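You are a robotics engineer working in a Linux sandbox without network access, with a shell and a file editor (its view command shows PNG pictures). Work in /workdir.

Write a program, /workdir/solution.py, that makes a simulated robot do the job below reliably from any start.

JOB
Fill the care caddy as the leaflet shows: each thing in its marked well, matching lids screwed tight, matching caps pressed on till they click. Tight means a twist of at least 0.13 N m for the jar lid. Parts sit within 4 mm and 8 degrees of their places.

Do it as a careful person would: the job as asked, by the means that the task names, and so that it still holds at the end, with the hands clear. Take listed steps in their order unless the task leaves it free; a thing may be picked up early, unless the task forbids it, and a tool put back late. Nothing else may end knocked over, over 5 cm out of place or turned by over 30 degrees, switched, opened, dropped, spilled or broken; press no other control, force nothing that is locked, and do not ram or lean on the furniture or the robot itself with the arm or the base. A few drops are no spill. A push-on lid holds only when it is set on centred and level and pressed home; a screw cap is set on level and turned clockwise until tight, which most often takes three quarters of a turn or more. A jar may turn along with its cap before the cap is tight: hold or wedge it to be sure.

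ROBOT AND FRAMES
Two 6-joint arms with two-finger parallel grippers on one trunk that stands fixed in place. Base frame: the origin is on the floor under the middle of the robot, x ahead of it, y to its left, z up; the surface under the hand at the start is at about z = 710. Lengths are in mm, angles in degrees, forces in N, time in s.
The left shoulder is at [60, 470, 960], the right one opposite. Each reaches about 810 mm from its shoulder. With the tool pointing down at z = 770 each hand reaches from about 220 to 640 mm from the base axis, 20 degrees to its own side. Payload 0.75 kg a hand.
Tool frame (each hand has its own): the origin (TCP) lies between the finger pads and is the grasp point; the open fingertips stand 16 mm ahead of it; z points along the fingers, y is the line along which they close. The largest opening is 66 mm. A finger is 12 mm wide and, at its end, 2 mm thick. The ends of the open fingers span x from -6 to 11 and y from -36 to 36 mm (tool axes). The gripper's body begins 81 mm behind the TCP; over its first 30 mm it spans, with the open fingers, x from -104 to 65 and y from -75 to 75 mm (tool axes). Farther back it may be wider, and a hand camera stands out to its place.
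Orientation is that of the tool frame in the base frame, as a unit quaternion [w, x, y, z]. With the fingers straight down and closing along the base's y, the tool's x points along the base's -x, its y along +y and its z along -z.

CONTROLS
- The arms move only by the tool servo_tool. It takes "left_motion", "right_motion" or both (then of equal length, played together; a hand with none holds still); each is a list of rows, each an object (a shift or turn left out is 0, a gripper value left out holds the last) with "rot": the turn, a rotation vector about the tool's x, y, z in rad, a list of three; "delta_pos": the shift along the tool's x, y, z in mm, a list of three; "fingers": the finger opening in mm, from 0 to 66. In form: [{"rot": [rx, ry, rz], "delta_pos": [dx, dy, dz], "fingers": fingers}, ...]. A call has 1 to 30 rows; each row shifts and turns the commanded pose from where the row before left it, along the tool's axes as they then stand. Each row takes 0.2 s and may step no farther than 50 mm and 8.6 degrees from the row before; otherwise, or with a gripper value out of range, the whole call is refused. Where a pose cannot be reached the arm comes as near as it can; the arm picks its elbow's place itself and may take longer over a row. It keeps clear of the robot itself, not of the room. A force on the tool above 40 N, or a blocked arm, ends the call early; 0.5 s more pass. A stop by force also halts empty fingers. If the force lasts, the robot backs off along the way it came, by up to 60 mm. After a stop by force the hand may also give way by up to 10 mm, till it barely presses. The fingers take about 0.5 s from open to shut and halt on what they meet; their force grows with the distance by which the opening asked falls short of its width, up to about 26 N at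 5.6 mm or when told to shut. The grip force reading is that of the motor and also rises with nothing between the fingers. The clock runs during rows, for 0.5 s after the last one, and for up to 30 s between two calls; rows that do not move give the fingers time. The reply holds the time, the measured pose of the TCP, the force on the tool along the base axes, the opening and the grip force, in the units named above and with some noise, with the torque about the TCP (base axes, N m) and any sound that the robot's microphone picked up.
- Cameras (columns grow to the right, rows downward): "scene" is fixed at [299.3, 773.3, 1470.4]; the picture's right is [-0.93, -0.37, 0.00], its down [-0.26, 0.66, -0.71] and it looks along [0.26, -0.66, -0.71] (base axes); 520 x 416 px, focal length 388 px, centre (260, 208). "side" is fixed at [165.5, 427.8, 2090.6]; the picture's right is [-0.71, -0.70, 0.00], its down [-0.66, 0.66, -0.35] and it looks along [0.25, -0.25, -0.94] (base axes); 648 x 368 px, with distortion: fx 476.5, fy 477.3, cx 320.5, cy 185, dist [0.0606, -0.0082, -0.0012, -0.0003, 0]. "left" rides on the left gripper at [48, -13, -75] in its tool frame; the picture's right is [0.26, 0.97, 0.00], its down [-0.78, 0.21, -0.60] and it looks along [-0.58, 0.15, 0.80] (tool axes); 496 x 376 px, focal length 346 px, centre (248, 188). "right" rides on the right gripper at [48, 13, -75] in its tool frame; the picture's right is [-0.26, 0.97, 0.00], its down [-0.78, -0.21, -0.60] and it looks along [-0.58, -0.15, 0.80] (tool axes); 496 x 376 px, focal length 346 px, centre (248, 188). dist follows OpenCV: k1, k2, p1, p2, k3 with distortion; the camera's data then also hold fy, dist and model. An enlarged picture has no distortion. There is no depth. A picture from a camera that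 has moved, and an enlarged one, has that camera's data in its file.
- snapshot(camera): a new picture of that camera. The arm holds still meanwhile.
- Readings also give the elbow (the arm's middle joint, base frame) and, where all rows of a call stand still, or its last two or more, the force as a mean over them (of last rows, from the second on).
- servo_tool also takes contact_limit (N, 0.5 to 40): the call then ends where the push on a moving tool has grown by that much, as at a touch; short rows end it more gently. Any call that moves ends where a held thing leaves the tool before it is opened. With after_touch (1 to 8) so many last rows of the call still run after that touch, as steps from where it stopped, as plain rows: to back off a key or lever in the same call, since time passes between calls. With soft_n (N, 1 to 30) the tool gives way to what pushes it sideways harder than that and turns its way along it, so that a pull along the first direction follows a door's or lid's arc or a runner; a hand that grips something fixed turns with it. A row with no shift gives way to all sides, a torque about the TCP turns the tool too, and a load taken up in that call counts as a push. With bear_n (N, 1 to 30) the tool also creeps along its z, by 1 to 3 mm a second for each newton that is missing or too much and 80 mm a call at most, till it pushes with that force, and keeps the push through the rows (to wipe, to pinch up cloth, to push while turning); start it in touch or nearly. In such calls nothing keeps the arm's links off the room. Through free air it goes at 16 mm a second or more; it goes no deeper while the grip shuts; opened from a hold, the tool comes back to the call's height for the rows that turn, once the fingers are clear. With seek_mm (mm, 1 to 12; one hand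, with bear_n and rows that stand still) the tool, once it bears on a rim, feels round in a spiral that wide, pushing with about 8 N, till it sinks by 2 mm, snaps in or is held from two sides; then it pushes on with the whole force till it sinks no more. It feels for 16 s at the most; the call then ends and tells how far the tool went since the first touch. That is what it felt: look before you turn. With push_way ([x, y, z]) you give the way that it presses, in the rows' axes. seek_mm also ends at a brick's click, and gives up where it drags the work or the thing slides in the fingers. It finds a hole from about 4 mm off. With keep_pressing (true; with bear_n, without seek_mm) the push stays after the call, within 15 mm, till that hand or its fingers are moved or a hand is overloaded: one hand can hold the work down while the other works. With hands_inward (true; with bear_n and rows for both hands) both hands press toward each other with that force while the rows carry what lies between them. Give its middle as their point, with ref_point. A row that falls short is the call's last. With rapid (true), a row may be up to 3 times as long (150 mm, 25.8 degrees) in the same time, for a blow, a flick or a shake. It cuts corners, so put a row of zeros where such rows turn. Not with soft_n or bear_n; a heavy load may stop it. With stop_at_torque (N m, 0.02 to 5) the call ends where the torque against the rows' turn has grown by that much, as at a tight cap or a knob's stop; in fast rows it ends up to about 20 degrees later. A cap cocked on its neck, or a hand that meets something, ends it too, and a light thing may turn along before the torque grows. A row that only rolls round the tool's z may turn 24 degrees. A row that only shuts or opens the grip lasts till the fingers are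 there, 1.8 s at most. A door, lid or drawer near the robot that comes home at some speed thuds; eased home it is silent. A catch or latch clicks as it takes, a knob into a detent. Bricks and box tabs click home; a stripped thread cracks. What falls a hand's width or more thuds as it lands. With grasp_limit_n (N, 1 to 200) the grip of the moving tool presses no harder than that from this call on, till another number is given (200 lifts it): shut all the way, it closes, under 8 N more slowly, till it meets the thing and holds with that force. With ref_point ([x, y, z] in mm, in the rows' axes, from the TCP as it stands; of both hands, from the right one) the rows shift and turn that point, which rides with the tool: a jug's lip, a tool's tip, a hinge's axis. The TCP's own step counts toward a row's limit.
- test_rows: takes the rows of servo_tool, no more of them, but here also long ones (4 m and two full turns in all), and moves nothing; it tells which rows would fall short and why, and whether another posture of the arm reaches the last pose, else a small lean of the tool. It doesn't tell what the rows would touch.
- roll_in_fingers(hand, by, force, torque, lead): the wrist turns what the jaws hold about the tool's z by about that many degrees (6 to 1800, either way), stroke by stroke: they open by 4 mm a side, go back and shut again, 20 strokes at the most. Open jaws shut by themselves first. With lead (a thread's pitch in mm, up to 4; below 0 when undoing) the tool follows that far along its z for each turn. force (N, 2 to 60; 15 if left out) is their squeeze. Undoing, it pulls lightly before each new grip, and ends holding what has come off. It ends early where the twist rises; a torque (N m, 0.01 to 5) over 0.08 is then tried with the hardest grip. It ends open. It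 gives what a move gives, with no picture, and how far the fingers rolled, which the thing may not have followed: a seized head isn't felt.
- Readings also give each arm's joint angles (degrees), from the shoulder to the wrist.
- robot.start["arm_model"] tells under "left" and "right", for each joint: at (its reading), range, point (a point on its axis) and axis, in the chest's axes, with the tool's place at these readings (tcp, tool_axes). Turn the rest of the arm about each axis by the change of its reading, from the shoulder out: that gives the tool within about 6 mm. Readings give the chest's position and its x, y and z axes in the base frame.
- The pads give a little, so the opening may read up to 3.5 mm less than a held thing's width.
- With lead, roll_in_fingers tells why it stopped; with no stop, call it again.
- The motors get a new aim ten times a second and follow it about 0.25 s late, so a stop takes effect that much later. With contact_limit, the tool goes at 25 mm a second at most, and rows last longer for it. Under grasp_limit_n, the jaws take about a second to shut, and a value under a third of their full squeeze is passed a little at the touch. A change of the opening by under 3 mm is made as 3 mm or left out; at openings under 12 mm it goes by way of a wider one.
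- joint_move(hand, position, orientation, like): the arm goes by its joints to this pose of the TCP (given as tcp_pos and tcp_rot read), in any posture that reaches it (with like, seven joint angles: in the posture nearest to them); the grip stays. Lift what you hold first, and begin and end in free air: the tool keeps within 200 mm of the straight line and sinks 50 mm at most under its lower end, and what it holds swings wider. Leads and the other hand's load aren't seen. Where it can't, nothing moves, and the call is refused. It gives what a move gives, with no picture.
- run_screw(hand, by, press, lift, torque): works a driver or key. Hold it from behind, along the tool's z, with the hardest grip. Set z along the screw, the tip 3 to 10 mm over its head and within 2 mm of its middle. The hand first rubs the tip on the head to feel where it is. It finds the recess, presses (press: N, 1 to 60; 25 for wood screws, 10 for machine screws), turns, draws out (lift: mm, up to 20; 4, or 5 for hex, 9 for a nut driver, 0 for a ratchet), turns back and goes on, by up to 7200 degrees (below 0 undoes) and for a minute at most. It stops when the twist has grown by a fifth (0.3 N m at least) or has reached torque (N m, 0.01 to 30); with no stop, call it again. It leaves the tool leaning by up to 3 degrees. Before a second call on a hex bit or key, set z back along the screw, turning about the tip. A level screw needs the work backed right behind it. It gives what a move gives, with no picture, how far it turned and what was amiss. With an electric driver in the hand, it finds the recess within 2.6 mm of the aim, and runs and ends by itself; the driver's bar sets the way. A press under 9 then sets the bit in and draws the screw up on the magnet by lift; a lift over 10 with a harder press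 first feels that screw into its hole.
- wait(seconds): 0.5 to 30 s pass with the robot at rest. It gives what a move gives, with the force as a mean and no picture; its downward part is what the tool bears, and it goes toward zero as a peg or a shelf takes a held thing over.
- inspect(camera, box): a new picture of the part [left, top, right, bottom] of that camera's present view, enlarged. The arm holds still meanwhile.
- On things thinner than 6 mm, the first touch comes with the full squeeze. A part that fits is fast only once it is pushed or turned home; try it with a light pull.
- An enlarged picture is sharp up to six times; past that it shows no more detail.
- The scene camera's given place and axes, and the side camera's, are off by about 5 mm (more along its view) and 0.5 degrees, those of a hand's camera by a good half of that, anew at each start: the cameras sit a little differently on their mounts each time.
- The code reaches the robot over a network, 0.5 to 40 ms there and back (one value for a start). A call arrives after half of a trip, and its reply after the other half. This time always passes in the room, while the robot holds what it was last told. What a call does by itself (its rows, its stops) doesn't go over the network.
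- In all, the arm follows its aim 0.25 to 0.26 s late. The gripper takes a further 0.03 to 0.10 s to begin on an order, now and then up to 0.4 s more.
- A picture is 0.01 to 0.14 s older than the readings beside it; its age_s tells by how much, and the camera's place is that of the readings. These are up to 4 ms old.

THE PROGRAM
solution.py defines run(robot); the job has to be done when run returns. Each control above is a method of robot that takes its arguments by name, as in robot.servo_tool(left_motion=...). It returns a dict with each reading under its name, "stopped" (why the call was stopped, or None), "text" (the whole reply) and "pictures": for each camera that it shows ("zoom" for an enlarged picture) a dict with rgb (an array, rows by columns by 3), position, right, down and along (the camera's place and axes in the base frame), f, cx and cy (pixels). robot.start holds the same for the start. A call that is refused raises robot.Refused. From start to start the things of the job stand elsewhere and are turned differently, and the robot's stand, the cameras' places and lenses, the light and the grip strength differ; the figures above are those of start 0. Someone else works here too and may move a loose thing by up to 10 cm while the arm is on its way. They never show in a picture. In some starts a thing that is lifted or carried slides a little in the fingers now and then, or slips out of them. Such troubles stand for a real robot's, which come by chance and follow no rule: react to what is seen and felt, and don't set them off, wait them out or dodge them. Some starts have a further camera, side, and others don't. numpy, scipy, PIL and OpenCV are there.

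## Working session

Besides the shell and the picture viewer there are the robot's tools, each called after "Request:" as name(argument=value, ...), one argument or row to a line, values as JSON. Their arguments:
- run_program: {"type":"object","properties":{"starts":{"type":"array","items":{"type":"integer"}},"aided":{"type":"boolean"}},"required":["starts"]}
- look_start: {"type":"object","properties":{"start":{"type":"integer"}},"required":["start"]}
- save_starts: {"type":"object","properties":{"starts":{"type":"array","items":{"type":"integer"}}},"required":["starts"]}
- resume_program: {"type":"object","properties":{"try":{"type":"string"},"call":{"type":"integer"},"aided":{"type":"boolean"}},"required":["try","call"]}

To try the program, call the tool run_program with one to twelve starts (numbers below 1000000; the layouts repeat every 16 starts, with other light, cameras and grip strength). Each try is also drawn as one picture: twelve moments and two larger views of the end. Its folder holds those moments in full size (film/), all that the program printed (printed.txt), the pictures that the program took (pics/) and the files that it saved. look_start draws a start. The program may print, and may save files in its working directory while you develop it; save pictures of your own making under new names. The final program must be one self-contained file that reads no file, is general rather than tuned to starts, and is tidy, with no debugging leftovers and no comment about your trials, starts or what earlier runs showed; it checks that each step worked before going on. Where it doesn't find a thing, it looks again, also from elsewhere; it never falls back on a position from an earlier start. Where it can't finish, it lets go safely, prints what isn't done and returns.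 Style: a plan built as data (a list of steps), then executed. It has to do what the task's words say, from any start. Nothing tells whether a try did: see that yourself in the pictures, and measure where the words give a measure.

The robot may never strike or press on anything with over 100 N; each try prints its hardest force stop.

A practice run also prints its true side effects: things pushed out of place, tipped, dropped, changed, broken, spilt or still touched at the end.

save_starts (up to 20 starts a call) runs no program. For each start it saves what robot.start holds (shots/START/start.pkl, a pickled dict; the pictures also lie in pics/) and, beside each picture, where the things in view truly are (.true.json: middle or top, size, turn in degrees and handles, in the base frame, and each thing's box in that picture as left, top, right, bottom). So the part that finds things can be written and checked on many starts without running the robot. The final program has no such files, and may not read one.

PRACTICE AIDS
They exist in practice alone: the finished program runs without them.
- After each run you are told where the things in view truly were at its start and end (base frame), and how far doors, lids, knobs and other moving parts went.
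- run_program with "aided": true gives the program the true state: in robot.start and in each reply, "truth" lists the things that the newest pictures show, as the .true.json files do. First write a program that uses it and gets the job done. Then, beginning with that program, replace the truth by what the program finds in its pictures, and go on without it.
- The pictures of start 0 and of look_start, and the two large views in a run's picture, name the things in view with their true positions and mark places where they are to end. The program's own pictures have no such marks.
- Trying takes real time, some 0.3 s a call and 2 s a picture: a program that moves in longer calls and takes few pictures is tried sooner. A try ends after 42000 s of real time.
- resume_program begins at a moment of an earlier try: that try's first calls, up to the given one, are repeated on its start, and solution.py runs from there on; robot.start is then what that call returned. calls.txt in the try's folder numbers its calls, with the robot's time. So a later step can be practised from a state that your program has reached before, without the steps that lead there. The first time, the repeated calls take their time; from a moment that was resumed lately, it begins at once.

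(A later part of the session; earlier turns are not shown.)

```bash
cd /workdir && cat src/5_world.py
```

```text
# ---------------------------------------------------------------- what stands where

COMPASS = np.array([rot_z(45 * k)[:2, 0] for k in range(8)]).T


class Thing:
    """A part of the kit; T is its pose, or None while that is not known."""

    def __init__(self, name, part):
        self.name = name
        self.shape, self.colour, self.well, self.host = part
        self.T = None
        self.near = np.array([450, 70, MAT])   # where to look first when it is lost
        self.placed = self.done = False   # at its goal; and also screwed, pressed or pushed home
        self.sought = True   # no search for it is due

    @property
    def middle(self):
        return apply(self.T, self.shape.middle)

    @property
    def tilt_doubt(self):
        """How well its tilt is known: one that rests flat has an axis upright, or lies on its round side."""
        rise = np.abs(self.T[2, :3])
        return 0.3 if rise.max() > 0.9995 or (self.shape.round and rise[2] < 0.03) else 2.0

    def lose(self):
        self.near = self.near if self.T is None else self.middle
        self.T, self.placed, self.done, self.sought = None, False, False, False

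    def paint(self, name):
        return self.colour if name == "own" else name


class World:
    """The mat, the caddy and the parts, and how they are found in pictures."""

    def __init__(self, calibration):
        self.calibration = calibration
        self.things = {name: Thing(name, part) for name, part in PARTS.items()}
        self.mat = None

    @property
    def caddy(self):
        return shifted(self.calibration.caddy, (MAT - CADDY_TOP) * UP)

    def solids(self, but=()):
        """Shape and pose of the caddy and of each part whose place is known."""
        known = [(t.shape, t.T) for t in self.things.values() if t.T is not None and t not in but]
        return known if CADDY in but else known + [(CADDY, self.caddy)]

    def furniture(self):
        return [(shape, self.mat @ T) for shape, T in FURNITURE] + [PLATFORM]

    def filled(self, things):
        """Shape and pose of the caddy and of these parts at their goals."""
        return [(CADDY, self.caddy), *((thing.shape, self.goal(thing)) for thing in things)]

    def loose(self):
        """The parts that are known to stand about."""
        return [thing for thing in self.things.values() if thing.T is not None and not thing.placed]

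    def goal(self, thing):
        if thing.host:
            return self.goal(self.things[thing.host]) @ pose(SEAT[thing.shape] * UP)
        return self.calibration.caddy @ pose([*thing.well, -WELL_DEPTH])

    def track_caddy(self, view):
        """Update the caddy's place from a view, allowing that it was nudged; what is in it moves along."""
        calibration, doubt = self.calibration, self.calibration.P.copy()
        for shift, turn in ((0, 0), (3, 0.8), (25, 6)):
            calibration.loosen(shift, turn)
            seen = calibration.update(view, lambda points: self.hidden(view, points, [CADDY]))
            if seen is not False:
                break
        if not seen:
            calibration.P = doubt
        log('   caddy', seen, shift, calibration.last, calibration.place)  #dbg
        for thing in self.things.values():
            if thing.placed:
                thing.T = self.goal(thing)
        return seen

    def level(self, points):
        """The height of the top that lies under each point."""
        on_mat = (np.abs(apply(inverse(self.mat), points)[..., :2]) < MAT_HALF).all(-1)
        on_caddy = (np.abs(apply(inverse(self.caddy), points)[..., :2]) < CADDY.half[:2]).all(-1)
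        return np.where(on_caddy, CADDY_TOP, np.where(on_mat, MAT, TABLE))

    def hidden(self, view, points, but=(), margin=1.0):
        """Which points the eye cannot see for other things."""
        covered = np.zeros(len(points), bool)
        way = unit(view.eye - points)
        for shape, T in self.solids(but):
            to = apply(T, shape.middle) - points
            along = np.maximum(np.sum(to * way, 1), 0)
            near = ~covered & (norm(to - along[:, None] * way) < norm(shape.half))
            if near.any():
                back = inverse(T)
                covered[near] = shape.hides(apply(back, points[near]), apply(back, view.eye),
                                            -0.3 if shape is CADDY else margin)
        return covered

    def find_mat(self, views):
        best = (0.0, None)
        for turn in np.arange(-2, 2.1, 0.5):
            T, half = pose([500, 50, MAT], rot_z(turn)), np.array([300, 640])
            seen = [view.from_above(view.clear * 255, T, 0.5, half) > 250 for view in views]
            blue = sum(s * (view.from_above(view.likeness("mat"), T, 0.5, half) - 110.0) for view, s in zip(views, seen))
            votes = np.float32(blue / np.maximum(sum(seen), 1))
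            _, score, _, at = cv2.minMaxLoc(cv2.matchTemplate(votes, np.ones(np.int32(MAT_HALF[::-1]), np.float32), cv2.TM_CCORR))
            if score > best[0]:
                corner = np.array([2 * at[0] - 1 - half[0], half[1] - 2 * at[1] + 1])
                best = (score, T @ pose([*corner + MAT_HALF * [1, -1], 0]))
        if best[1] is None:
            raise Trouble("the mat was not found")
        self.mat = best[1]

    # Fitting a part's shape to pictures

    def outline(self, thing, T, view):
        """The points of the part's outline that this view shows, with their pixels and normals there."""
        shape = thing.shape
        seen = shape.outline(apply(inverse(T), view.eye))
        points = apply(T, shape.edge_points[seen])
        shown = view.sees(points)
        shown[shown] = ~self.hidden(view, points[shown], [thing])
        seen = seen[shown]
        return (shape.edge_points[seen], shape.edge_lengths[seen],
                *view.across(points[shown], shape.edge_ways[seen] @ T[:3, :3].T))

    def scores(self, thing, T, views, shifts=np.zeros((1, 3))):
        """How well edges and colours bear out the part at pose T, for each shift of it."""
        shape, middle = thing.shape, apply(T, thing.shape.middle)
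        edge, colour, length, area = np.zeros(len(shifts)), np.zeros(len(shifts)), 0.0, 0.0
        for view in views:
            moves = (view.project(middle + shifts) - view.project(middle))[:, None]
            _, lengths, pixels, normals = self.outline(thing, T, view)
            doubled = np.c_[normals[:, 0] ** 2 - normals[:, 1] ** 2, 2 * normals[:, 0] * normals[:, 1]]
            outward = normals * np.sign(np.sum((pixels - view.project(middle)) * normals, 1))[:, None]
            sides = lengths[:, None] * np.maximum(outward @ COMPASS, 0) ** 4
            along = np.sum(sample(view.grain, pixels + moves)[..., :2] * doubled, 2) / 1000 @ sides / (sides.sum(0) + 0.1)
            worth = np.minimum(sides.sum(0), 10)
            edge += np.sqrt(np.maximum(along, 0)) @ worth
            length += worth.sum()
            eye = apply(inverse(T), view.eye)
            weight = np.sum(unit(eye - shape.skin) * shape.normals[shape.skin_faces], 1)
            skin = apply(T, shape.skin)
            shown = (weight > 0.2) & (shape.skin_paints != "any") & view.sees(skin)
            shown[shown] = ~shape.hides(shape.skin[shown], eye) & ~self.hidden(view, skin[shown], [thing])
            weight *= np.where(shape.skin_paints == "own", 1, 0.4)
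            for paint in set(shape.skin_paints[shown]):
                these = shown & (shape.skin_paints == paint)
                likeness = view.likeness(thing.paint(paint))
                colour += sample(likeness, view.project(skin[these]) + moves) @ weight[these] / 255
            area += weight[shown].sum()
        return (edge / (length + 3)) ** 2, colour / (area + 5)

    def fit(self, thing, T, views, prior, reaches=(4, 2.5, 1.5)):
        """Pull the part's outline onto the edges in the views; prior tells how firmly T holds."""
        start = T
        for reach in reaches:
            marks = []
            for view in views:
                points, lengths, pixels, normals = self.outline(thing, T, view)
                if len(points) > 3:
                    scale = view.f / norm(apply(T, thing.shape.middle) - view.eye)
                    offsets, strength = edge_offsets(view, pixels, normals, max(reach * scale, 2))
                    trust = lengths / 12 * strength / (strength + 0.02) / (0.1 + (0.6 / scale) ** 2)
                    marks.append((view, points, normals, pixels + offsets[:, None] * normals, scale, trust))
            for _ in range(3):
                H, pull = prior.copy(), -prior @ step_between(start, T)
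                for view, points, normals, found, scale, trust in marks:
                    miss = np.sum((found - view.project(apply(T, points))) * normals, 1) / scale
                    weight = trust / (1 + (2.5 * miss / reach) ** 2) ** 2
                    J = view.slopes(T, points, normals) / scale
                    H += J.T @ (J * weight[:, None])
                    pull += J.T @ (weight * miss)
                T = nudged(T, np.linalg.solve(H, pull))
        return T

    def fit_resting(self, thing, T, views, shift, turn):
        """Fit a part within these shifts and turns from T; a brush is turned so that its bristles are the rough half."""
        T = self.fit(thing, T, views, firmness(T, shift, turn, pivot=thing.shape.middle))
        if thing.shape is BRUSH and self.roughness(thing, T, views, 10) < self.roughness(thing, T, views, 30) - 0.1:
            T = T @ pose(BRUSH.height * UP, rot_x(180))
            T = self.fit(thing, T, views, firmness(T, shift, turn, pivot=BRUSH.middle))
        return T

    def roughness(self, thing, T, views, height):
        """How rough the sides of a part look about that height, from 0 to 1."""
        shape, total, area = thing.shape, 1.0, 2.0
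        normals, skin = shape.normals[shape.skin_faces], apply(T, shape.skin)
        band = (np.abs(normals[:, 2]) < 0.1) & (np.abs(shape.skin[:, 2] - height) < 6.5)
        for view in views:
            weight = np.sum(unit(apply(inverse(T), view.eye) - shape.skin) * normals, 1)
            shown = band & (weight > 0.25) & view.sees(skin)
            shown[shown] = ~self.hidden(view, skin[shown], [thing])
            total += sample(view.grain, view.project(skin[shown]))[:, 2] / 1000 @ weight[shown]
            area += weight[shown].sum()
        return total / area

    def resting(self, shape, R, place):
        """The poses in which a part may rest with its middle over the place: flat, or tipped over the mat's edge."""
        place = np.r_[place[:2], MAT]
        flat, here = shape.lying(R, place, max(self.level(place), MAT)), apply(inverse(self.mat), place)
        beyond = np.abs(here[:2]) - MAT_HALF
        k = np.argmax(beyond)
        if beyond[k] < -4 or self.level(place) == CADDY_TOP:
            return [flat]
        out, corners = self.mat[:3, k] * np.sign(here[k]), apply(flat, shape.corners)
        foot = (corners[corners[:, 2] < MAT + 2] - place) @ out + beyond[k]
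        poses = [flat] if beyond[k] < 4 else []
        if foot.min() < 3 and foot.max() > 10:
            tip, rise = 0.0, apply(flat, shape.middle)[2] - MAT
            for _ in range(4):
                tip = math.atan2(MAT - TABLE, max(foot.max() * math.cos(tip) - rise * math.sin(tip), 0.8 * np.ptp(foot) / 2))
            poses.append(shape.lying(rot(np.cross(UP, out) * tip) @ R, place, TABLE))
        if foot.min() > -3 or not poses:
            poses.append(shape.lying(R, place, TABLE))
        return poses

    def settle(self, thing, R, place, views):
        """The best score and pose of a part that rests near the place with about these axes."""
        best = (0.0, None)
        for T in self.resting(thing.shape, R, place):
            tipped = angle_between(T[2, :3], R[2]) > 1
            T = self.fit_resting(thing, T, views, [8, 8, 0.7], [2 if tipped else 0.2] * 2 + [12])
            score = self.score(thing, T, views)
            if score > best[0]:
                best = (score, T)
        return best

    def seeds(self, thing, paint, views, height, around, radius, levels):
        """Free places over tops of these levels where the paint stands out at that height in most views, and how much."""
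        T, half = pose([*around[:2], height]), np.broadcast_to(radius, 2)
        rows, columns = np.indices(half[::-1])
        places = apply(T, np.stack([2 * columns - half[0], half[1] - 2 * rows, 0 * rows], -1))
        votes, voters = 0.0, 0.2
        for view in views:
            steep = 1 / (1 + ((places[0, :, 0] - view.eye[0]) ** 2 + (places[:, :1, 1] - view.eye[1]) ** 2)
                         / (view.eye[2] - height) ** 2) ** 2
            weight = np.float32(steep) * (view.from_above(view.clear * 255, T, 0.5, half) > 250)
            votes = votes + weight * view.from_above(cv2.multiply(view.likeness(paint), view.standout, scale=1 / 255), T, 0.5, half)
            voters = voters + weight
        free = self.in_reach(places) & np.isin(self.level(places), levels)
        for shape, S in self.solids([thing, CADDY]) + self.furniture()[1:]:
            middle = apply(S, shape.middle)
            near = norm((places - middle)[..., :2]) < norm(shape.half)
            free[near] &= shape.distance(apply(inverse(S), places[near] + UP * (middle[2] - height))) > 2
        votes = cv2.GaussianBlur(np.float32(votes / voters * free), (0, 0), 0.3 * thing.shape.half[:2].mean())
        peaks = free & (votes == cv2.dilate(votes, np.ones((13, 13)))) & (votes > max(10, 0.3 * votes.max()))
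        return best_first(zip(votes[peaks], places[peaks]))[:14 if paint in ("black", "dull") else 4]

    def in_reach(self, places):
        x, y, _ = np.moveaxis(apply(inverse(self.mat), places), -1, 0)
        return (x < MAT_HALF[0] + 45) & (np.abs(y) < MAT_HALF[1] + 150) & (places[..., 0] > 180)

    def guesses(self, thing, poses, views, shifts, rate=lambda edge, colour: (edge + 0.05) * colour):
        """The score of each pose at its best shift, and that shifted pose; the best come first."""
        scores = [rate(*self.scores(thing, T, views, shifts)) for T in poses]
        return best_first((score.max(), shifted(T, shifts[score.argmax()])) for score, T in zip(scores, poses))

    def search(self, thing, views, around, radius, way, on_caddy=False):
        """The best score and pose of the part within the radius, lying in this way."""
        shape, (rest, period), guesses = thing.shape, way, []
        turns = [rot_z(yaw) @ rest for yaw in range(0, max(period, 1), 15)]
        shifts = lattice(max(15, 0.9 * shape.half[0]), 1.2 + shape.half[0] / 30, [0])
        for paint, patch in shape.patches.items():
            height = apply(shape.lying(rest, (0, 0), CADDY_TOP if on_caddy else MAT - 2), patch)[2]
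            levels = [CADDY_TOP] if on_caddy else [TABLE, MAT]
            for _, seed in self.seeds(thing, thing.paint(paint), views, height, around, radius, levels):
                poses = [shape.lying(R, seed + R @ (shape.middle - patch), self.level(seed)) for R in turns]
                guesses += self.guesses(thing, poses, self.best_views(views, seed, 3), shifts)[:3]
        middles = [(T[:3, :3], apply(T, shape.middle)) for _, T in best_first(guesses)[:5]]
        return best_first([(0.0, None), *(self.settle(thing, R, at, self.best_views(views, at, 6)) for R, at in middles)])[0]

    def search_leaning(self, thing, views, around, radius):
        """The best score and pose of a part that may lean on something or stick in a well."""
        shape, patch, guesses, fits = thing.shape, thing.shape.patches["own"], [], [(0.0, None)]
        turns = [rot_z(way) @ rot_x(tilt) @ rot_z(spin) for tilt in range(0, 181, 20)
                 for way in np.linspace(0, 360, 1 + int(17.5 * math.sin(math.radians(tilt))), endpoint=False)
                 for spin in np.arange(0, max(shape.period, 1), 22.5)]
        seeds = best_first(seed for height in range(726, 800, 12) for seed in self.seeds(
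            thing, thing.colour, views, height, around, radius, [TABLE, MAT, CADDY_TOP]))
        for _ in range(3):
            if seeds:
                seed = seeds[0][1]
                poses = [pose(seed - R @ patch, R) for R in turns]
                guesses += self.guesses(thing, poses, self.best_views(views, seed, 3), lattice(18, 3.6, range(-18, 19, 6)))[:6]
                seeds = [(votes, place) for votes, place in seeds if norm(place - seed) > 30]
        for _, T in best_first(guesses)[:10]:
            near = self.best_views(views, apply(T, shape.middle), 6)
            for reaches in ((6, 4, 2.5), (4, 2.5, 1.5)):
                T = self.fit(thing, T, near, firmness(T, [8] * 3, [12] * 3, pivot=shape.middle), reaches)
            corners = apply(T, shape.corners)
            if TABLE - 3 < corners[:, 2].min() < self.level(corners).max() + 25:
                fits.append((self.score(thing, T, near), T))
        return best_first(fits)[0]

    def refit(self, thing, view):
        """The pose of a resting part in a close view, which may show it some way off."""
        T, shape = thing.T, thing.shape
        T = self.fit_resting(thing, T, [view], [4, 4, 1], [thing.tilt_doubt] * 2 + [5])
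        way = max(shape.rests(), key=lambda way: way[0][2] @ T[2, :3] if not shape.round else -abs(way[0][2, 2] - T[2, 2]))
        score, other = self.search(thing, [view], thing.middle, 50, way, self.level(thing.middle) == CADDY_TOP)
        return other if score > 1.15 * self.score(thing, T, [view]) + 0.02 else T

    def fit_held(self, thing, T, view, shift, swing):
        """The pose of a held part, within that shift and that swing about the pads from T."""
        prior = firmness(T, [shift, 1, shift], [1.5, swing, 1.5], view.tool[:3, :3], apply(inverse(T) @ view.tool, PAD))
        return self.fit(thing, T, [view], prior, (3, 2, 1.2, 0.8))

    def search_held(self, thing, T, view):
        """The pose of a held part, which may have slid or swung far between the pads."""
        axes, pad = view.tool[:3, :3], apply(view.tool, PAD)
        shifts = np.array([(x, 0, z) for x in np.arange(-6, 6.1, 1.5) for z in (-1.5, 0, 1.5)]) @ axes.T
        down = unit(axes[2, 1] * axes[:, 1] - UP)
        poses = [shifted(pose(pad, rot(axes[:, 1] * math.radians(swing))) @ pose(-pad) @ T, slid * down)
                 for swing in range(-36, 37, 6) for slid in np.arange(-4.5, 0.8 * norm(thing.shape.half), 4.5)]
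        guesses = self.guesses(thing, poses, [view], shifts, likely)
        fits = [self.fit_held(thing, T, view, 2, 2), *(self.fit_held(thing, S, view, 3, 4) for _, S in guesses[:3])]
        worth = [self.shows(thing, S, [view]) for S in fits] * np.array([1.2, 1, 1, 1])
        log('   held', worth)  #dbg
        return fits[worth.argmax()]

    def score(self, thing, T, views):
        edge, colour = self.scores(thing, T, views)
        return edge[0] * colour[0]

    def shows(self, thing, T, views):
        """How well close views bear out the part at pose T."""
        edge, colour = self.scores(thing, T, views)
        self.last = (edge[0], colour[0])  #dbg
        return likely(edge[0], colour[0])

    def shows_in_place(self, thing, views):
        """How well the views bear out the part at its goal; a lid may still stand higher."""
        rise = THREAD_RISE / 2 * (thing.shape is LID)
        goal = shifted(self.goal(thing), rise * UP)
        T = self.fit(thing, goal, views, firmness(goal, [2, 2, 1.5 + rise], [2, 2, 2]))
        log('in place', thing.name, self.shows(thing, T, views), self.last, (T - self.goal(thing))[:3, 3], angle_between(T[:3, 2], UP))  #dbg
        draw(self, thing, T, views[0], 'place')  #dbg
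        return self.shows(thing, T, views) * alike(T, goal, 4.5 + rise, 6)

    @staticmethod
    def best_views(views, point, count):
        """The views that show most of the space around the point, the nearer the better."""
        cloud = point + 20 * np.r_[np.eye(3), -np.eye(3)]
        worth = [view.sees(cloud).mean() ** 3 * unit(view.eye - point)[2] / norm(view.eye - point) for view in views]
        return [views[k] for k in np.argsort(worth)[::-1][:count] if worth[k] > 0.25 * max(worth)]


def best_first(scored):
    return sorted(scored, key=lambda pair: -pair[0])


def lattice(radius, step, heights):
    """Evenly spaced shifts within a radius, at these heights."""
    steps = step * np.arange(-(radius // step), radius // step + 1)
    return np.array([(x, y, z) for x, y, z in product(steps, steps, heights) if math.hypot(x, y) <= radius])


def likely(edge, colour):
    """The score in a close view, where glare, shade and exposure may change a colour beyond recognition."""
    return edge * (0.35 + 0.65 * colour)


def firmness(T, shift, turn, axes=np.eye(3), pivot=np.zeros(3)):
    """Weights that hold pose T within these shifts (mm) of its pivot and turns (degrees) about the axes."""
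    own = np.kron(np.eye(2), axes.T @ T[:3, :3])
    own[:3, 3:] = own[:3, :3] @ np.cross(np.eye(3), pivot).T
    return own.T @ np.diag(1 / np.r_[shift, np.radians(turn)] ** 2) @ own
```

```bash
cd /workdir && cat src/3_arm.py src/2_shapes.py
```

```text
# ---------------------------------------------------------------- the arms

UPPER_ARM, FOREARM, HAND = np.array([59.55, 0.0, 300.0]), 300.0, 199.75
JOINT_LOW = np.array([-170.0, -100.0, 18.0, -150.0, 8.0, -170.0])
JOINT_HIGH = np.array([170.0, 68.5, 170.0, 150.0, 122.0, 170.0])
JOINT_PLAY = np.array([0.16, 0.75, 0.28, 0.13, 0.08, 0.32])   # a moving joint trails its command by this
JOINT_FINE = np.array([0.04, 0.25, 0.12, 0.15, 0.15, 0.25])   # errors too small to be worth correcting
OPEN = 66.0


class Arm:
    """One arm: its calibrated kinematics, and moves that allow for the friction in its joints."""

    def __init__(self, robot, side):
        self.robot, self.side = robot, side
        self.sign = -1 if side == "left" else 1
        self.shoulder = np.array([60.0, -470.0 * self.sign, 960.0])
        self.errors = np.zeros(15)   # base shift, joint offsets, camera shift and turn
        self.gain = np.ones(3)   # evens out the camera's brightness and colour cast
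        self.lag = np.zeros(6)
        self.load, self.grip = None, None   # the part held, and its pose in the tool frame
        self.hop, self.origin = None, None   # its errand, and the tool's pose when it was taken up
        self.clicked = False
        self.read(robot.start)
        picture = robot.start["pictures"][side]
        self.given_mount = inverse(self.reading) @ camera_pose(picture)

    # Kinematics

    def chain(self, q):
        """Ideal tool pose, and a point on and the direction of each joint's axis."""
        s = self.sign
        R1 = rot_z(s * q[0])
        R2 = R1 @ rot_y(q[1])
        R3 = R2 @ rot_y(q[2])
        R4 = R3 @ rot_z(s * q[3])
        R5 = R4 @ rot_y(q[4])
        elbow = self.shoulder + R2 @ UPPER_ARM
        wrist = elbow + FOREARM * R3[:, 2]
        T = pose(wrist + HAND * R5[:, 2], R5 @ rot_z(s * q[5]))
        points = np.array([self.shoulder, self.shoulder, elbow, wrist, wrist, wrist])
        return T, points, np.array([s * UP, R1[:, 1], R1[:, 1], s * R3[:, 2], R4[:, 1], s * R5[:, 2]])

    def jacobian(self, q):
        """Shift (mm) and turn (rad) of the tool in base axes for each degree of each joint."""
        T, points, axes = self.chain(q)
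        return np.r_[np.cross(axes, T[:3, 3] - points).T, axes.T] * math.radians(1)

    def tool_at(self, q):
        return shifted(self.chain(q + self.errors[3:9])[0], self.errors[:3])

    def joints_for(self, T):
        """The joint readings at which the tool truly has each pose, and how far they keep from their limits."""
        R = T[..., :3, :3]
        x, y, z = np.moveaxis(T[..., :3, 3] - HAND * R[..., 2] - self.shoulder - self.errors[:3], -1, 0)
        upper, crank = norm(UPPER_ARM), math.atan2(UPPER_ARM[0], UPPER_ARM[2])
        bend = np.arccos(np.clip((x * x + y * y + z * z - upper ** 2 - FOREARM ** 2) / (2 * upper * FOREARM), -1, 1))
        waist = np.arctan2(y, x)
        lift = np.arctan2(np.hypot(x, y), z) - crank - np.arctan2(FOREARM * np.sin(bend), upper + FOREARM * np.cos(bend))
        cw, sw, cp, sp = np.cos(waist), np.sin(waist), np.cos(lift + bend + crank), np.sin(lift + bend + crank)
        forearm = np.array([[cw * cp, sw * cp, -sp], [-sw, cw, 0 * cw], [cw * sp, sw * sp, cp]])
        W = np.moveaxis(forearm, (0, 1), (-2, -1)) @ R
        q = np.stack([self.sign * waist, lift, bend + crank, self.sign * np.arctan2(W[..., 1, 2], W[..., 0, 2]),
                      np.arccos(np.clip(W[..., 2, 2], -1, 1)), self.sign * np.arctan2(W[..., 2, 1], -W[..., 2, 0])], -1)
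        q = np.degrees(q) - self.errors[3:9]
        return q, np.minimum(q - JOINT_LOW, JOINT_HIGH - q).min(-1)

    def solve(self, T, slack=0.0):
        q, room = self.joints_for(T)
        return q if room > slack else None

    def reach(self, T):
        q = self.solve(T, -4)
        if q is None:
            raise Trouble(f"the {self.side} arm cannot reach there")
        return q

    def raised(self, q, rise, back=0):
        """Joint readings with the tool higher by rise, and drawn back as far as its reach demands."""
        T = self.tool_at(q)
        inward = unit((self.shoulder - T[:3, 3]) * [1, 1, 0])
        options = (self.solve(shifted(T, rise * UP + way * inward)) for way in range(back, 200, 8))
        return next((high for high in options if high is not None), q)

    @property
    def tool(self):
        return self.tool_at(self.q)

    @property
    def mount(self):
        return nudged(self.given_mount, self.errors[9:])

    @property
    def has_lost_load(self):
        return self.load is not None and self.width < 6

    # Readings

    def read(self, reply):
        """Take in a reply; the tool's pose is read more finely than the joints and refines them."""
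        key = self.side + "_"
        q = np.delete(reply[key + "joint angles"], 2)
        R = Rotation.from_quat(np.roll(reply[key + "tcp_rot"], -1)).as_matrix()
        self.reading = pose(reply[key + "tcp_pos"], R)
        T = self.chain(q)[0]
        weight = np.array([1, 1, 1, 80, 80, 80.0])
        J = self.jacobian(q) * weight[:, None]
        miss = np.r_[self.reading[:3, 3] - T[:3, 3], rot_vector(R @ T[:3, :3].T)] * weight
        self.q = q + np.linalg.solve(J.T @ J + 3 * np.eye(6), J.T @ miss)
        self.width = reply[key + "width"]
        self.squeeze = reply[key + "finger_force"]
        self.force = np.array(reply.get(key + "mean force", reply[key + "ft_force"]))
        self.moment = np.array(reply[key + "moment"])
        self.stopped = reply.get("stopped")
        self.clicked |= any(sound in str(reply.get("heard")) for sound in ("click", "snap"))
        self.reply = reply  #dbg

    # Moves

    def play(self, commands, fingers=None, **options):
        """Lead the commanded joints through these values, a row or more each; the fingers move halfway."""
        rows, ends = [], []
        for before, after in zip([self.q + self.lag, *commands], commands):
            step = step_between(self.chain(before)[0], self.chain(after)[0])
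            marks = np.linspace(before, after, 2 + int(max(norm(step[:3]) / 40, math.degrees(norm(step[3:])) / 7.5)))
            for A, B in zip(marks, marks[1:]):
                step = step_between(self.chain(A)[0], self.chain(B)[0])
                rows.append({"delta_pos": step[:3].tolist(), "rot": step[3:].tolist()})
                ends.append(B)
        if fingers is not None:
            rows[(len(rows) - 1) // 2]["fingers"] = float(np.clip(fingers, 0, OPEN))
        for first in range(0, len(rows), 30):
            try:
                self.read(self.robot.servo_tool(**{self.side + "_motion": rows[first:first + 30]}, **options))
            except self.robot.Refused as refusal:
                raise Trouble(f"a move was refused: {refusal}") from refusal
            if self.stopped:
                self.lag = np.zeros(6)
                return False
            self.lag = ends[first:first + 30][-1] - self.q
        return True

    def forget_lag(self):
        """In free air no joint trails its command by more than its play."""
        self.lag = np.clip(self.lag, -JOINT_PLAY, JOINT_PLAY)

    def follow(self, route, fingers=None, free=True, **options):
        """Go through the joint readings of the route; each command leads its joint by the play."""
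        commands, lag, anchor, start = [], self.lag, self.q, self.q
        for q in route:
            going = np.abs(q - anchor) > JOINT_FINE
            lag = np.where(going, np.sign(q - anchor) * JOINT_PLAY, lag)
            anchor = np.where(going, q, anchor)
            commands.append(q + lag)
        arrived = self.play(commands, fingers, **options)
        if arrived and free:
            self.lag = np.where(np.abs(self.q - start) > 4 * JOINT_FINE, lag, self.lag)
            self.forget_lag()
        return arrived

    def paced(self, route, pace):
        """Rows along a route of joint readings: at most pace mm each, easing in and out."""
        route = np.array([self.q, *route])
        tools = [self.chain(q)[0] for q in route]
        steps = np.array([step_between(A, B) for A, B in zip(tools, tools[1:])])
        cost = np.maximum.reduce([norm(steps[:, :3]) / pace, np.degrees(norm(steps[:, 3:])) / 5.5,
                                  np.abs(np.diff(route, axis=0)).max(1) / 7]) + 1e-6
        total = cost.sum()
        count = math.ceil(total) + (2 if total > 2 else 0)
        speed = np.minimum(1, np.minimum(np.arange(1, count + 1), np.arange(count, 0, -1)) / 3)
        marks = np.cumsum(speed) / speed.sum() * total
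        return [np.array([np.interp(m, np.r_[0, np.cumsum(cost)], route[:, j]) for j in range(6)]) for m in marks]

    def line(self, poses):
        """Joint readings along the straight ways from here through the poses."""
        route = []
        for A, B in zip([self.tool, *poses], poses):
            step = step_between(A, B)
            count = 1 + int(norm(step[:3]) / 12 + math.degrees(norm(step[3:])) / 6)
            route += [self.reach(blend(A, B, k / count)) for k in range(1, count + 1)]
        return route

    def go(self, route, pace=28.0, **options):
        if not self.follow(self.paced(route, pace), **options):
            raise Trouble(f"the {self.side} arm was stopped: {self.stopped}")

    def slide(self, poses, pace=12.0, **options):
        self.go(self.line(poses), pace, **options)

    def lift(self, height):
        self.go([self.raised(self.q, rise) for rise in np.linspace(0, height, 5)[1:]], 12)

    def miss(self, T, point):
        """How far a point of the tool lies from where pose T would put it."""
        return apply(self.tool, point) - apply(T, point)

    def steer(self, T, point, down):
        """One short step down, which also brings the tool's point over its place in T, and its axes in line.

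        The shoulder sticks when it turns back, so on the way down the other joints make up for it.
        """
        J, tool = self.jacobian(self.q + self.errors[3:9]), self.tool
        J[:3] += np.cross(J[3:].T, tool[:3, :3] @ point).T
        wish = np.r_[-np.clip(self.miss(T, point)[:2], -4, 4), -down, rot_vector(T[:3, :3] @ tool[:3, :3].T)]
        weighted = J.T * np.repeat([1, 75 ** 2], 3)
        for shoulder in (0.7, 1e6):
            step = np.linalg.solve(weighted @ J + np.diag([0.1, shoulder, 0.7, 0.1, 0.1, 0.1]), weighted @ wish)
            if step[1] >= 0 or down < 0:
                break
        if not self.play([self.q + self.lag + step]):
            raise Trouble(f"the {self.side} arm was stopped: {self.stopped}")

    def sink(self, T, point, floor, push=3.5):
        """Come down toward pose T step by step; returns whether the tool came to bear on something above the floor."""
        idle = np.clip(self.force[2], 2.0, 5.0)
        for _ in range(25):
            height = self.miss(T, point)[2]
            if height < floor + 1:
                break
            self.steer(T, point, min(4, height - floor + 1))
            log('      sink', self.miss(T, point), self.force[2], idle)  #dbg
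            if self.force[2] > idle + push:
                return True
        return False

    def press(self, T, point, floor, limit):
        """Push down, keeping the point over its place, till it clicks, sinks to the floor or meets the limit."""
        for _ in range(40):
            if self.clicked or self.force[2] > limit or self.miss(T, point)[2] < floor:
                break
            self.steer(T, point, 3)
            log('      press', self.miss(T, point), self.force, self.clicked)  #dbg

    def ease(self):
        """Stop pushing, so that the hand does not jump when it lets go."""
        self.play([self.q + self.lag / 2, self.q])

    def set_fingers(self, width, **options):
        self.play([self.q + self.lag] * 2, width, **options)

    def rest(self, seconds=0.5):
        before = self.q + self.lag
        self.read(self.robot.wait(seconds=seconds))
        self.lag = before - self.q


def camera_pose(picture):
    U, _, Vt = np.linalg.svd(np.c_[picture["right"], picture["down"], picture["along"]])
    return pose(picture["position"], U @ Vt)


def finger_corners(width, side, margin=0.0):
    """Corners of one finger and of its carriage, in the tool frame."""
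    sections = [(16, -1.5, 9, 2), (0, -8, 13.5, 9), (-20, -16, 18, 19), (-36, -22, 27, 25), (-50, -27, 29, 27),
                (-60, -24, 22, 27), (-73, -24, 22, 27)]
    return np.array([(x, side * (width / 2 + y), z + (margin if z == 16 else 0))
                     for z, low, high, thick in sections
                     for x in (low - margin, high + margin)
                     for y in ((16 - z) * 0.06 - margin, thick + margin)])


def box_points(x, y, z, step=18.0):
    axes = [np.linspace(low, high, 2 + int((high - low) / step)) for low, high in (x, y, z)]
    return np.array(list(product(*axes)))


BODY = np.concatenate([box_points((-27, 24), (-79, 79), (-104, -69)),      # rail
                       box_points((-112, -51), (-29, 29), (-139, -86)),    # spare camera
                       box_points((39, 71), (-27, 27), (-98, -66)),        # hand camera
                       box_points((-38, 38), (-38, 38), (-200, -135), 40)])


def hand_points(width):
    """Points all over the gripper, in the tool frame."""
    corners = np.concatenate([finger_corners(width, side).reshape(-1, 2, 2, 3) for side in (-1, 1)], 2)
    sections = np.concatenate([corners, (corners[1:] + corners[:-1]) / 2])
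    return np.r_[sections.reshape(-1, 3), sections.mean(1).reshape(-1, 3), BODY]
# ---------------------------------------------------------------- the kit

TABLE, MAT, CADDY_TOP = 710.0, 716.0, 744.0
MAT_HALF = np.array([135.0, 410.0])
WELL_DEPTH, WELL_PLAY, WELL_BEVEL = 20.0, 0.7, 1.5


class Shape:
    """A solid made of rounded rectangles stacked along z, with its origin under its middle.

    Each ring is (z, half length, half width, corner radius, paint of the band above it).  It looks the
    same when turned by its period (0: by any angle).  Each grip is (the axis along which the fingers
    close, the point between the pads, the width there); the first ones are preferred.
    """

    def __init__(self, rings, period, grips=()):
        self.period, self.grips = period, grips
        self.round = period == 0
        self.spins = np.array([pose(R=rot_z(angle)) for angle in range(0, 360, period or 10)])
        self.rings = np.array([r[:4] for r in rings], float)
        self.height = self.rings[:, 0].max()
        self.half = np.r_[self.rings[:, 1:3].max(0), self.height / 2]
        self.middle = UP * self.height / 2
        self.profile = self.rings + np.outer(np.arange(len(rings)) * 1e-4, [1, 0, 0, 0])
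        self._mesh([(0, 0.01, 0.01, 0.01, rings[0][4]), *rings, (self.height, 0.01, 0.01, 0.01, None)])

    def _mesh(self, rings):
        angles = np.radians(np.linspace(0, 90, 10)[:-1] if self.round else np.linspace(0, 90, 7))
        arcs = np.concatenate([angles + k * np.pi / 2 for k in range(4)])
        corner = np.repeat([[1, 1], [-1, 1], [-1, -1], [1, -1]], len(angles), 0)
        loop = np.c_[np.cos(arcs), np.sin(arcs)]
        V = np.array([np.c_[corner * [a, b] + 0.999 * r * (loop - corner), np.full(len(arcs), z)]
                      for z, a, b, r, _ in rings])
        W = np.roll(V, -1, 1)
        cross = np.cross(W[1:] - V[:-1], V[1:] - W[:-1])
        self.corners = V[1:-1].reshape(-1, 3)
        self.normals = unit(cross).reshape(-1, 3)
        self.centres = ((V[1:] + V[:-1] + W[1:] + W[:-1]) / 4).reshape(-1, 3)
        self.paints = np.repeat([r[4] for r in rings[:-1]], len(arcs))
        face = np.arange(len(self.normals)).reshape(-1, len(arcs))
        starts = np.r_[V[1:-1].reshape(-1, 3), V[:-1].reshape(-1, 3)]
        ends = np.r_[W[1:-1].reshape(-1, 3), V[1:].reshape(-1, 3)]
        faces = np.r_[np.c_[face[:-1].ravel(), face[1:].ravel()], np.c_[np.roll(face, 1, 1).ravel(), face.ravel()]]
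        length = norm(ends - starts)
        count = np.where(length > 0.8, np.ceil(length / 3), 0).astype(int)
        which = np.repeat(np.arange(len(count)), count)
        share = np.concatenate([(np.arange(n) + 0.5) / n for n in count if n])
        self.edge_points = starts[which] + share[:, None] * (ends - starts)[which]
        self.edge_ways = unit(ends - starts)[which]
        self.edge_faces = faces[which]
        self.edge_lengths = (length / np.maximum(count, 1))[which]
        area = norm(cross).ravel() / 2
        dice = np.random.default_rng(0)
        self.skin_faces = np.searchsorted(np.cumsum(area), (np.arange(400) + 0.5) / 400 * area.sum())
        s, t = dice.random((2, 400, 1))
        low, high = ((A + s * (B - A)) for A, B in (
            (V[:-1].reshape(-1, 3)[self.skin_faces], W[:-1].reshape(-1, 3)[self.skin_faces]),
            (V[1:].reshape(-1, 3)[self.skin_faces], W[1:].reshape(-1, 3)[self.skin_faces])))
        self.skin = low + t * (high - low)
        self.skin_paints = self.paints[self.skin_faces]
        self.patches = {paint: UP * self.skin[self.skin_paints == paint, 2].mean()
                        for paint in ("own", "dull") if paint in self.skin_paints}

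    def rests(self):
        """The ways in which it can lie on a flat top, the likely ones first, with each one's symmetry."""
        side = [(rot_x(90), 360)]
        end = [] if self.period in (0, 90) else [(rot_y(90), 360)]
        return [(np.eye(3), self.period), *side, *end, (rot_x(180), self.period)]

    def lying(self, R, place, level):
        """Its pose with axes R when its middle is over the place and it rests on that level."""
        middle = R @ self.middle
        return pose([place[0] - middle[0], place[1] - middle[1], level - (self.corners @ R[2]).min()], R)

    def distance(self, P):
        """Roughly how far points lie outside the solid (below zero: inside)."""
        z = P[..., 2]
        a, b, r = (np.interp(z, self.profile[:, 0], self.profile[:, k]) for k in (1, 2, 3))
        dx, dy = np.abs(P[..., 0]) - a + r, np.abs(P[..., 1]) - b + r
        side = np.hypot(np.maximum(dx, 0), np.maximum(dy, 0)) + np.minimum(np.maximum(dx, dy), 0) - r
        end = np.abs(z - self.half[2]) - self.half[2]
        return np.hypot(np.maximum(side, 0), np.maximum(end, 0)) + np.minimum(np.maximum(side, end), 0)

    def hides(self, P, eye, margin=-0.3):
        """Which of the points lie behind the solid as seen from the eye (all in its own frame)."""
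        way = unit(eye - P)
        reach = norm(self.half)
        nearest = np.sum((self.middle - P) * way, -1)
        along = np.maximum(nearest - reach, 1.0)[:, None] + 2 * reach * np.linspace(0, 1, 20) ** 1.3
        return (self.distance(P[:, None] + along[..., None] * way[:, None]) < margin).any(1)

    def facing(self, eye):
        return np.sum((eye - self.centres) * self.normals, 1) > 0

    def outline(self, eye):
        """Indices of the edge points that the eye sees as a rim or as a border between paints."""
        front = self.facing(eye)[self.edge_faces]
        paint = self.paints[self.edge_faces]
        rim = front[:, 0] != front[:, 1]
        seen = np.flatnonzero(rim | (front.all(1) & (paint[:, 0] != paint[:, 1])))
        return seen[~self.hides(self.edge_points[seen], eye)]


def turned(rings, *grips):
    """A round shape from rings (z, radius, paint) and grips (height, width)."""
    return Shape([(z, r, r, r, paint) for z, r, paint in rings], 0, [("y", (0, 0, z), width) for z, width in grips])


def slab(half_length, half_width, height, corner=1):
    return Shape([(z, half_length, half_width, corner, "own") for z in (0, height)], 360)


JAR = Shape([(0, 19, 19, 4, "own"), (1.2, 20, 20, 5, "own"), (34, 20, 20, 5, "own"), (36, 18, 18, 4, "own"),
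             (36, 15.5, 15.5, 15.5, "pale"), (43.6, 15.5, 15.5, 15.5, "pale"), (45, 14, 14, 14, "pale"), (45, 13, 13, 13, "own")],
            90, [("y", (0, 0, 31), 40), ("y", (0, 0, 33), 40), ("y", (0, 0, 22), 40)])
BRUSH = Shape([(0, 38, 11, 2, "any"), (20, 38, 11, 2, "any"), (20, 39.5, 12, 5.5, "own"),
               (21.5, 41, 13.5, 7, "own"), (38, 41, 13.5, 7, "own"), (40, 39, 11.5, 5, "own")],
              180, [("y", (0, 0, 33), 27), ("y", (22, 0, 33), 27), ("y", (-22, 0, 33), 27),
                    *[(axis, (x, 0, 20), 40) for axis in "zZ" for x in (-22, 22)]])
ERASER = Shape([(0, 26, 11, 0.5, "own"), (38, 26, 11, 0.5, "own")],
               180, [("y", (0, 0, 32.5), 22), ("x", (0, 0, 32.5), 52), ("y", (12, 0, 32.5), 22), ("y", (-12, 0, 32.5), 22),
                     ("x", (0, 0, 19), 52), ("y", (0, 0, 19), 22), ("z", (0, 0, 19), 38), ("Z", (0, 0, 19), 38)])
LID = turned([(0, 19.1, "own"), (12.1, 19.1, "own"), (14, 17.7, "own")], (11, 38), (12.5, 38), (7, 38))
DAUBER = turned([(0, 10, "any"), (1, 11.1, "any"), (21.8, 11.1, "dull"), (48, 11.1, "any"), (50, 11.2, "own"),
                 (74, 11.2, "own"), (78, 8.7, "own")], (62, 22), (69, 22))
BOTTLE = turned([(0, 16, "pale"), (1, 17, "pale"), (23, 17, "own"), (65.2, 17, "pale"), (69.4, 17, "pale"), (72.4, 14.2, "pale"),
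                 (72.4, 11.3, "pale"), (81, 11.3, "pale"), (83, 9.7, "pale"), (83, 5.9, "pale"), (93, 5.9, "pale"), (94, 5, "pale")],
                (54, 34), (63, 34))
CAP = turned([(0, 15.5, "own"), (24, 15.5, "own"), (26, 12.9, "own")], (16, 31), (20, 31))
CADDY = slab(168, 98, CADDY_TOP - MAT, 10)
SEAT = {LID: 36.0, CAP: 74.0}   # how high a closed lid or cap sits on the part that it closes
THREAD_PITCH, THREAD_RISE = 4.0, 6.3   # a loose lid stands that much higher

# What stands around the mat: x and y ranges from the mat's middle, and the height over the table.
FURNITURE = [(slab((x1 - x0) / 2, (y1 - y0) / 2, height), pose([(x0 + x1) / 2, (y0 + y1) / 2, TABLE - MAT]))
             for x0, x1, y0, y1, height in [(-135, 135, -410, 410, 6),      # the mat itself
                                            (148, 400, -410, -138, 152),    # parcel
                                            (178, 400, 110, 380, 125),      # shoe box
                                            (198, 400, 15, 465, 400),       # leaflet
                                            (-190, 70, 560, 800, 25),       # tray
                                            (-170, 50, 590, 780, 70)]]      # cloth
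PLATFORM = (slab(91, 640, 125), pose([91, 0, TABLE]))   # on which the arms stand

# A part: its shape, its colour, and its well (u, v on the caddy's top) or the part that it closes.
Part = namedtuple("Part", "shape colour well host", defaults=(None, None))
PARTS = {
    "purple jar": Part(JAR, "purple", (-122, -52)),
    "teal jar": Part(JAR, "teal", (-48, -52)),
    "yellow jar": Part(JAR, "yellow", (26, -52)),
    "purple lid": Part(LID, "purple", host="purple jar"),
    "teal lid": Part(LID, "teal", host="teal jar"),
    "yellow lid": Part(LID, "yellow", host="yellow jar"),
    "soft brush": Part(BRUSH, "tan", (-108, 9)),
    "medium brush": Part(BRUSH, "brown", (0, 9)),
    "stiff brush": Part(BRUSH, "black", (108, 9)),
    "suede eraser": Part(ERASER, "grey", (112, -52)),
    "white dauber": Part(DAUBER, "white", (38, 70)),
    "black dauber": Part(DAUBER, "black", (74, 70)),
    "red dauber": Part(DAUBER, "red", (110, 70)),
    "blue dauber": Part(DAUBER, "blue", (146, 70)),
    "cleaner bottle": Part(BOTTLE, "green", (-128, 70)),
    "protector bottle": Part(BOTTLE, "orange", (-70, 70)),
    "freshener bottle": Part(BOTTLE, "pink", (-12, 70)),
    "green cap": Part(CAP, "green", host="cleaner bottle"),
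    "orange cap": Part(CAP, "orange", host="protector bottle"),
    "pink cap": Part(CAP, "pink", host="freshener bottle"),
}
# How paints look (see log_colour): two chroma values, the brightness and how far that may differ.
NEUTRAL = np.float32([0.11, -0.15])
PAINTS = {
    "purple": (0.38, 0.37, 4.3, 0.7), "teal": (-0.58, -0.12, 4.2, 0.7), "yellow": (0.29, -1.2, 4.6, 0.7),
    "green": (-0.49, -0.52, 4.2, 0.7), "orange": (0.66, -0.88, 4.4, 0.7), "pink": (0.63, 0.12, 4.6, 0.7),
    "red": (1.1, -0.2, 4.4, 0.6), "blue": (-0.28, 0.47, 4.4, 0.6), "brown": (0.46, -0.43, 4.3, 0.6),
    "tan": (0.18, -0.37, 5.0, 0.5), "grey": (0.12, -0.2, 4.8, 0.5), "white": (0.09, -0.14, 5.3, 0.35),
    "black": (0.11, -0.13, 3.85, 0.65), "pale": (0.1, -0.15, 4.95, 0.6), "dull": (0.1, -0.13, 4.5, 0.5),
    "mat": (-0.06, 0.05, 4.55, 0.45),
}
WOOD, MAT_PAINT = (190, 135, 60), (76, 78, 80.5)
LABEL_PAINT = {
    "purple": (105, 65, 110), "teal": (45, 105, 90), "yellow": (205, 155, 30), "tan": (200, 170, 115),
    "brown": (115, 60, 30), "black": (40, 35, 30), "grey": (185, 165, 130), "white": (230, 210, 175),
    "red": (180, 40, 30), "blue": (55, 70, 125), "green": (55, 115, 55), "orange": (205, 95, 30),
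    "pink": (210, 100, 115),
}
```

```bash
cd /workdir && grep -n -i "teal lid\|TROUBLE\|stroke\|turned\|in place" runs/029_start115/log.txt | head -70; ls runs/029_start115/d/*.jpg | sed -n 20,70p | xargs -n1 basename | tr '\n' ' '
```

```text
52:[135 197] find teal lid 0.52 [ 386.83 -284.39  723.11] [-0.  0.  1.]
120:[197 301] in place purple jar 0.69 [0.8  0.78] [-1.35 -0.31  0.18] 0.85
179:[262 381] in place teal jar 0.63 [0.79 0.68] [-1.05  0.3   0.14] 1.37
209:[295 415] in place yellow jar 0.59 [0.75 0.67] [0.36 0.32 0.4 ] 0.81
258:[351 506] turned 240.07 of 240 M [0.05 0.08 0.14] F [ 5.2 -4.7  8. ] off [-0.63 -0.59 -5.79] 36.0
260:[356 512] in place purple lid 0.59 [0.63 0.92] [ 0.05 -0.13  3.24] 0.07
261:[356 512] stroke left 0.0 240
270:[369 542] turned 239.61 of 240 M [0.1  0.17 0.16] F [ 2.7 -1.9  8.8] off [ 0.   -0.32 -2.24] 36.0
272:[374 548] in place purple lid 0.55 [0.58 0.92] [ 0.1  -0.08  1.19] 0.22
273:[374 548] stroke left 0.0 240
286:[390 575] turned 66.1 of 240 TIGHT [0.38 0.71] F [-3.5  1.3  0.2] off [ 0.16  0.11 -0.28] 36.0
288:[395 580] in place purple lid 0.56 [0.58 0.94] [-0.07 -0.09  0.54] 0.25
289:[395 580] stroke left 0.0 240
300:[408 596] turned 5.58 of 240 TIGHT [0.23 0.58] F [-2.   0.4  1.4] off [0.58 0.2  0.01] 36.0
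302:[413 601] in place purple lid 0.59 [0.62 0.91] [ 0.03 -0.11  1.08] 0.24
303:[413 601] SAVE 413 teal lid
304:[413 601] hop teal lid right lean -35.0 open 58.0 None 7.88
308:[417 611] check teal lid 0.56 [0.59 0.91] [-0.51  0.03 -0.38] [-0.    0.01  0.28]
331:[443 644] turned 15.17 of 30 M [ 0.16 -0.1   0.04] F [11.3 12.3 -3.5] off [2.98 2.02 0.22] 36.0
333:[448 650] in place teal lid 0.16 [0.18 0.8 ] [0.25 2.78 2.46] 0.33
334:[448 650] TROUBLE teal lid it does not sit in its place
342:[462 673] in place teal lid 0.34 [0.39 0.8 ] [2.57 0.25 1.15] 0.21
343:[462 673] stroke left 0.0 240
367:[490 705] TROUBLE teal lid the fingers missed it
368:[494 710] stroke left 0.0 240
377:[507 724] TROUBLE teal lid the fingers missed it
378:[511 729] stroke left 0.0 240
387:[524 744] TROUBLE teal lid the fingers missed it
388:[528 749] stroke left 0.0 240
397:[541 764] TROUBLE teal lid the fingers missed it
398:[545 768] stroke left 0.0 240
407:[558 783] TROUBLE teal lid the fingers missed it
439:[594 833] turned 69.92 of 70 M [-0.01 -0.01  0.12] F [-10.7 -14.8   4.4] off [-0.06  0.33 -0.28] 36.0
441:[599 838] in place yellow lid 0.63 [0.66 0.93] [-0.23  0.28  5.12] 0.31
442:[599 838] stroke left 10.0 145
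453:[612 868] turned 144.64 of 145 M [-0.06 -0.14  0.15] F [-15.7  14.9   2.1] off [-0.48  0.7  -0.76] 36.8
455:[617 873] in place yellow lid 0.49 [0.51 0.94] [-0.74  0.76  3.42] 0.44
456:[617 873] stroke left 10.0 145
465:[628 899] turned 144.67 of 145 M [-0.1   0.01  0.15] F [-17.   17.3   1.7] off [-0.86 -0.69 -1.11] 36.2
467:[633 904] in place yellow lid 0.47 [0.49 0.94] [ 0.49 -0.24  2.85] 0.19
468:[633 904] stroke left 10.0 145
477:[644 929] turned 144.47 of 145 M [0.11 0.2  0.21] F [-4.9  5.   5.8] off [-0.52 -0.08 -1.32] 36.0
479:[649 935] in place yellow lid 0.46 [0.47 0.94] [-0.12  0.19  1.37] 0.3
480:[649 935] stroke left 10.0 145
491:[663 958] turned 45.41 of 145 TIGHT [0.23 0.39 0.55] F [ 12.6 -14.9  -2.9] off [ 0.64  0.95 -0.99] 37.1
493:[668 964] in place yellow lid 0.43 [0.45 0.93] [-0.81  0.15  1.26] 0.17
494:[668 964] stroke left 10.0 140
506:[682 979] turned 4.49 of 140 TIGHT [0.23 0.61] F [ 4.6 -6.9 -2.2] off [-0.27  0.5   0.5 ] 36.5
508:[687 985] in place yellow lid 0.34 [0.36 0.93] [-0.58 -0.07  1.48] 0.44
639:[850 1121] TROUBLE soft brush it does not go in
783:[1032 1275] TROUBLE soft brush it does not go in
914:[1201 1418] TROUBLE soft brush it does not go in
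1050:[1375 1564] TROUBLE soft brush it does not go in
1173:[1536 1701] TROUBLE soft brush it does not go in
1297:[1698 1839] TROUBLE soft brush it does not go in
1327:[1734 1890] TROUBLE medium brush the left arm was stopped: forced drop
1334:[1748 1906] in place medium brush 0.19 [0.33 0.36] [-1.02  1.05 -0.75] 1.0
1365:[1781 1968] in place medium brush 0.46 [0.55 0.74] [-0.03 -0.12 -0.68] 0.98
1393:[1812 2005] in place stiff brush 0.43 [0.61 0.53] [-0.29 -0.56  0.46] 0.37
1424:[1846 2046] in place suede eraser 0.62 [0.69 0.84] [-0.13 -0.68 -0.57] 0.09
1457:[1882 2084] in place white dauber 0.57 [0.69 0.73] [-0.54 -0.67  1.  ] 0.33
1486:[1914 2117] in place black dauber 0.48 [0.67 0.55] [-0.7  -0.51  0.57] 0.22
1515:[1946 2152] in place red dauber 0.64 [0.74 0.79] [-0.58 -0.75  0.98] 0.27
1543:[1977 2183] in place blue dauber 0.68 [0.76 0.84] [-0.38 -0.8   1.03] 0.21
1578:[2015 2226] in place cleaner bottle 0.54 [0.71 0.63] [-0.   -0.91  1.11] 0.3
1607:[2047 2260] in place protector bottle 0.59 [0.72 0.73] [-0.07 -0.49  1.19] 0.59
1658:[2107 2338] in place freshener bottle 0.5 [0.63 0.69] [-1.37 -0.85  0.57] 0.63
1693:[2145 2378] in place green cap 0.62 [0.67 0.89] [ 0.09 -0.3   0.89] 0.2
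1721:[2175 2409] TROUBLE orange cap the fingers missed it
1778:[2241 2471] in place orange cap 0.75 [0.83 0.86] [-0.67 -0.27  0.64] 0.28
0274_grip.jpg 0278_grip.jpg 0295_place.jpg 0299_check.jpg 0310_grip.jpg 0314_grip.jpg 0324_check.jpg 0328_check.jpg 0337_grip.jpg 0341_grip.jpg 0356_place.jpg 0374_place.jpg 0395_place.jpg 0413_place.jpg 0417_check.jpg 0426_grip.jpg 0431_grip.jpg 0448_place.jpg 0462_place.jpg 0566_check.jpg 0577_grip.jpg 0582_grip.jpg 0585_grip.jpg 0599_place.jpg 0617_place.jpg 0633_place.jpg 0649_place.jpg 0668_place.jpg 0687_place.jpg 0690_check.jpg 0699_grip.jpg 0703_grip.jpg 0715_grip.jpg 0728_grip.jpg 0743_grip.jpg 0756_grip.jpg 0770_grip.jpg 0783_grip.jpg 0800_grip.jpg 0810_grip.jpg 0823_grip.jpg 0839_grip.jpg 0850_grip.jpg 0856_grip.jpg 0859_grip.jpg 0869_check.jpg 0872_check.jpg 0881_grip.jpg 0885_grip.jpg 0896_grip.jpg 0911_grip.jpg 
```

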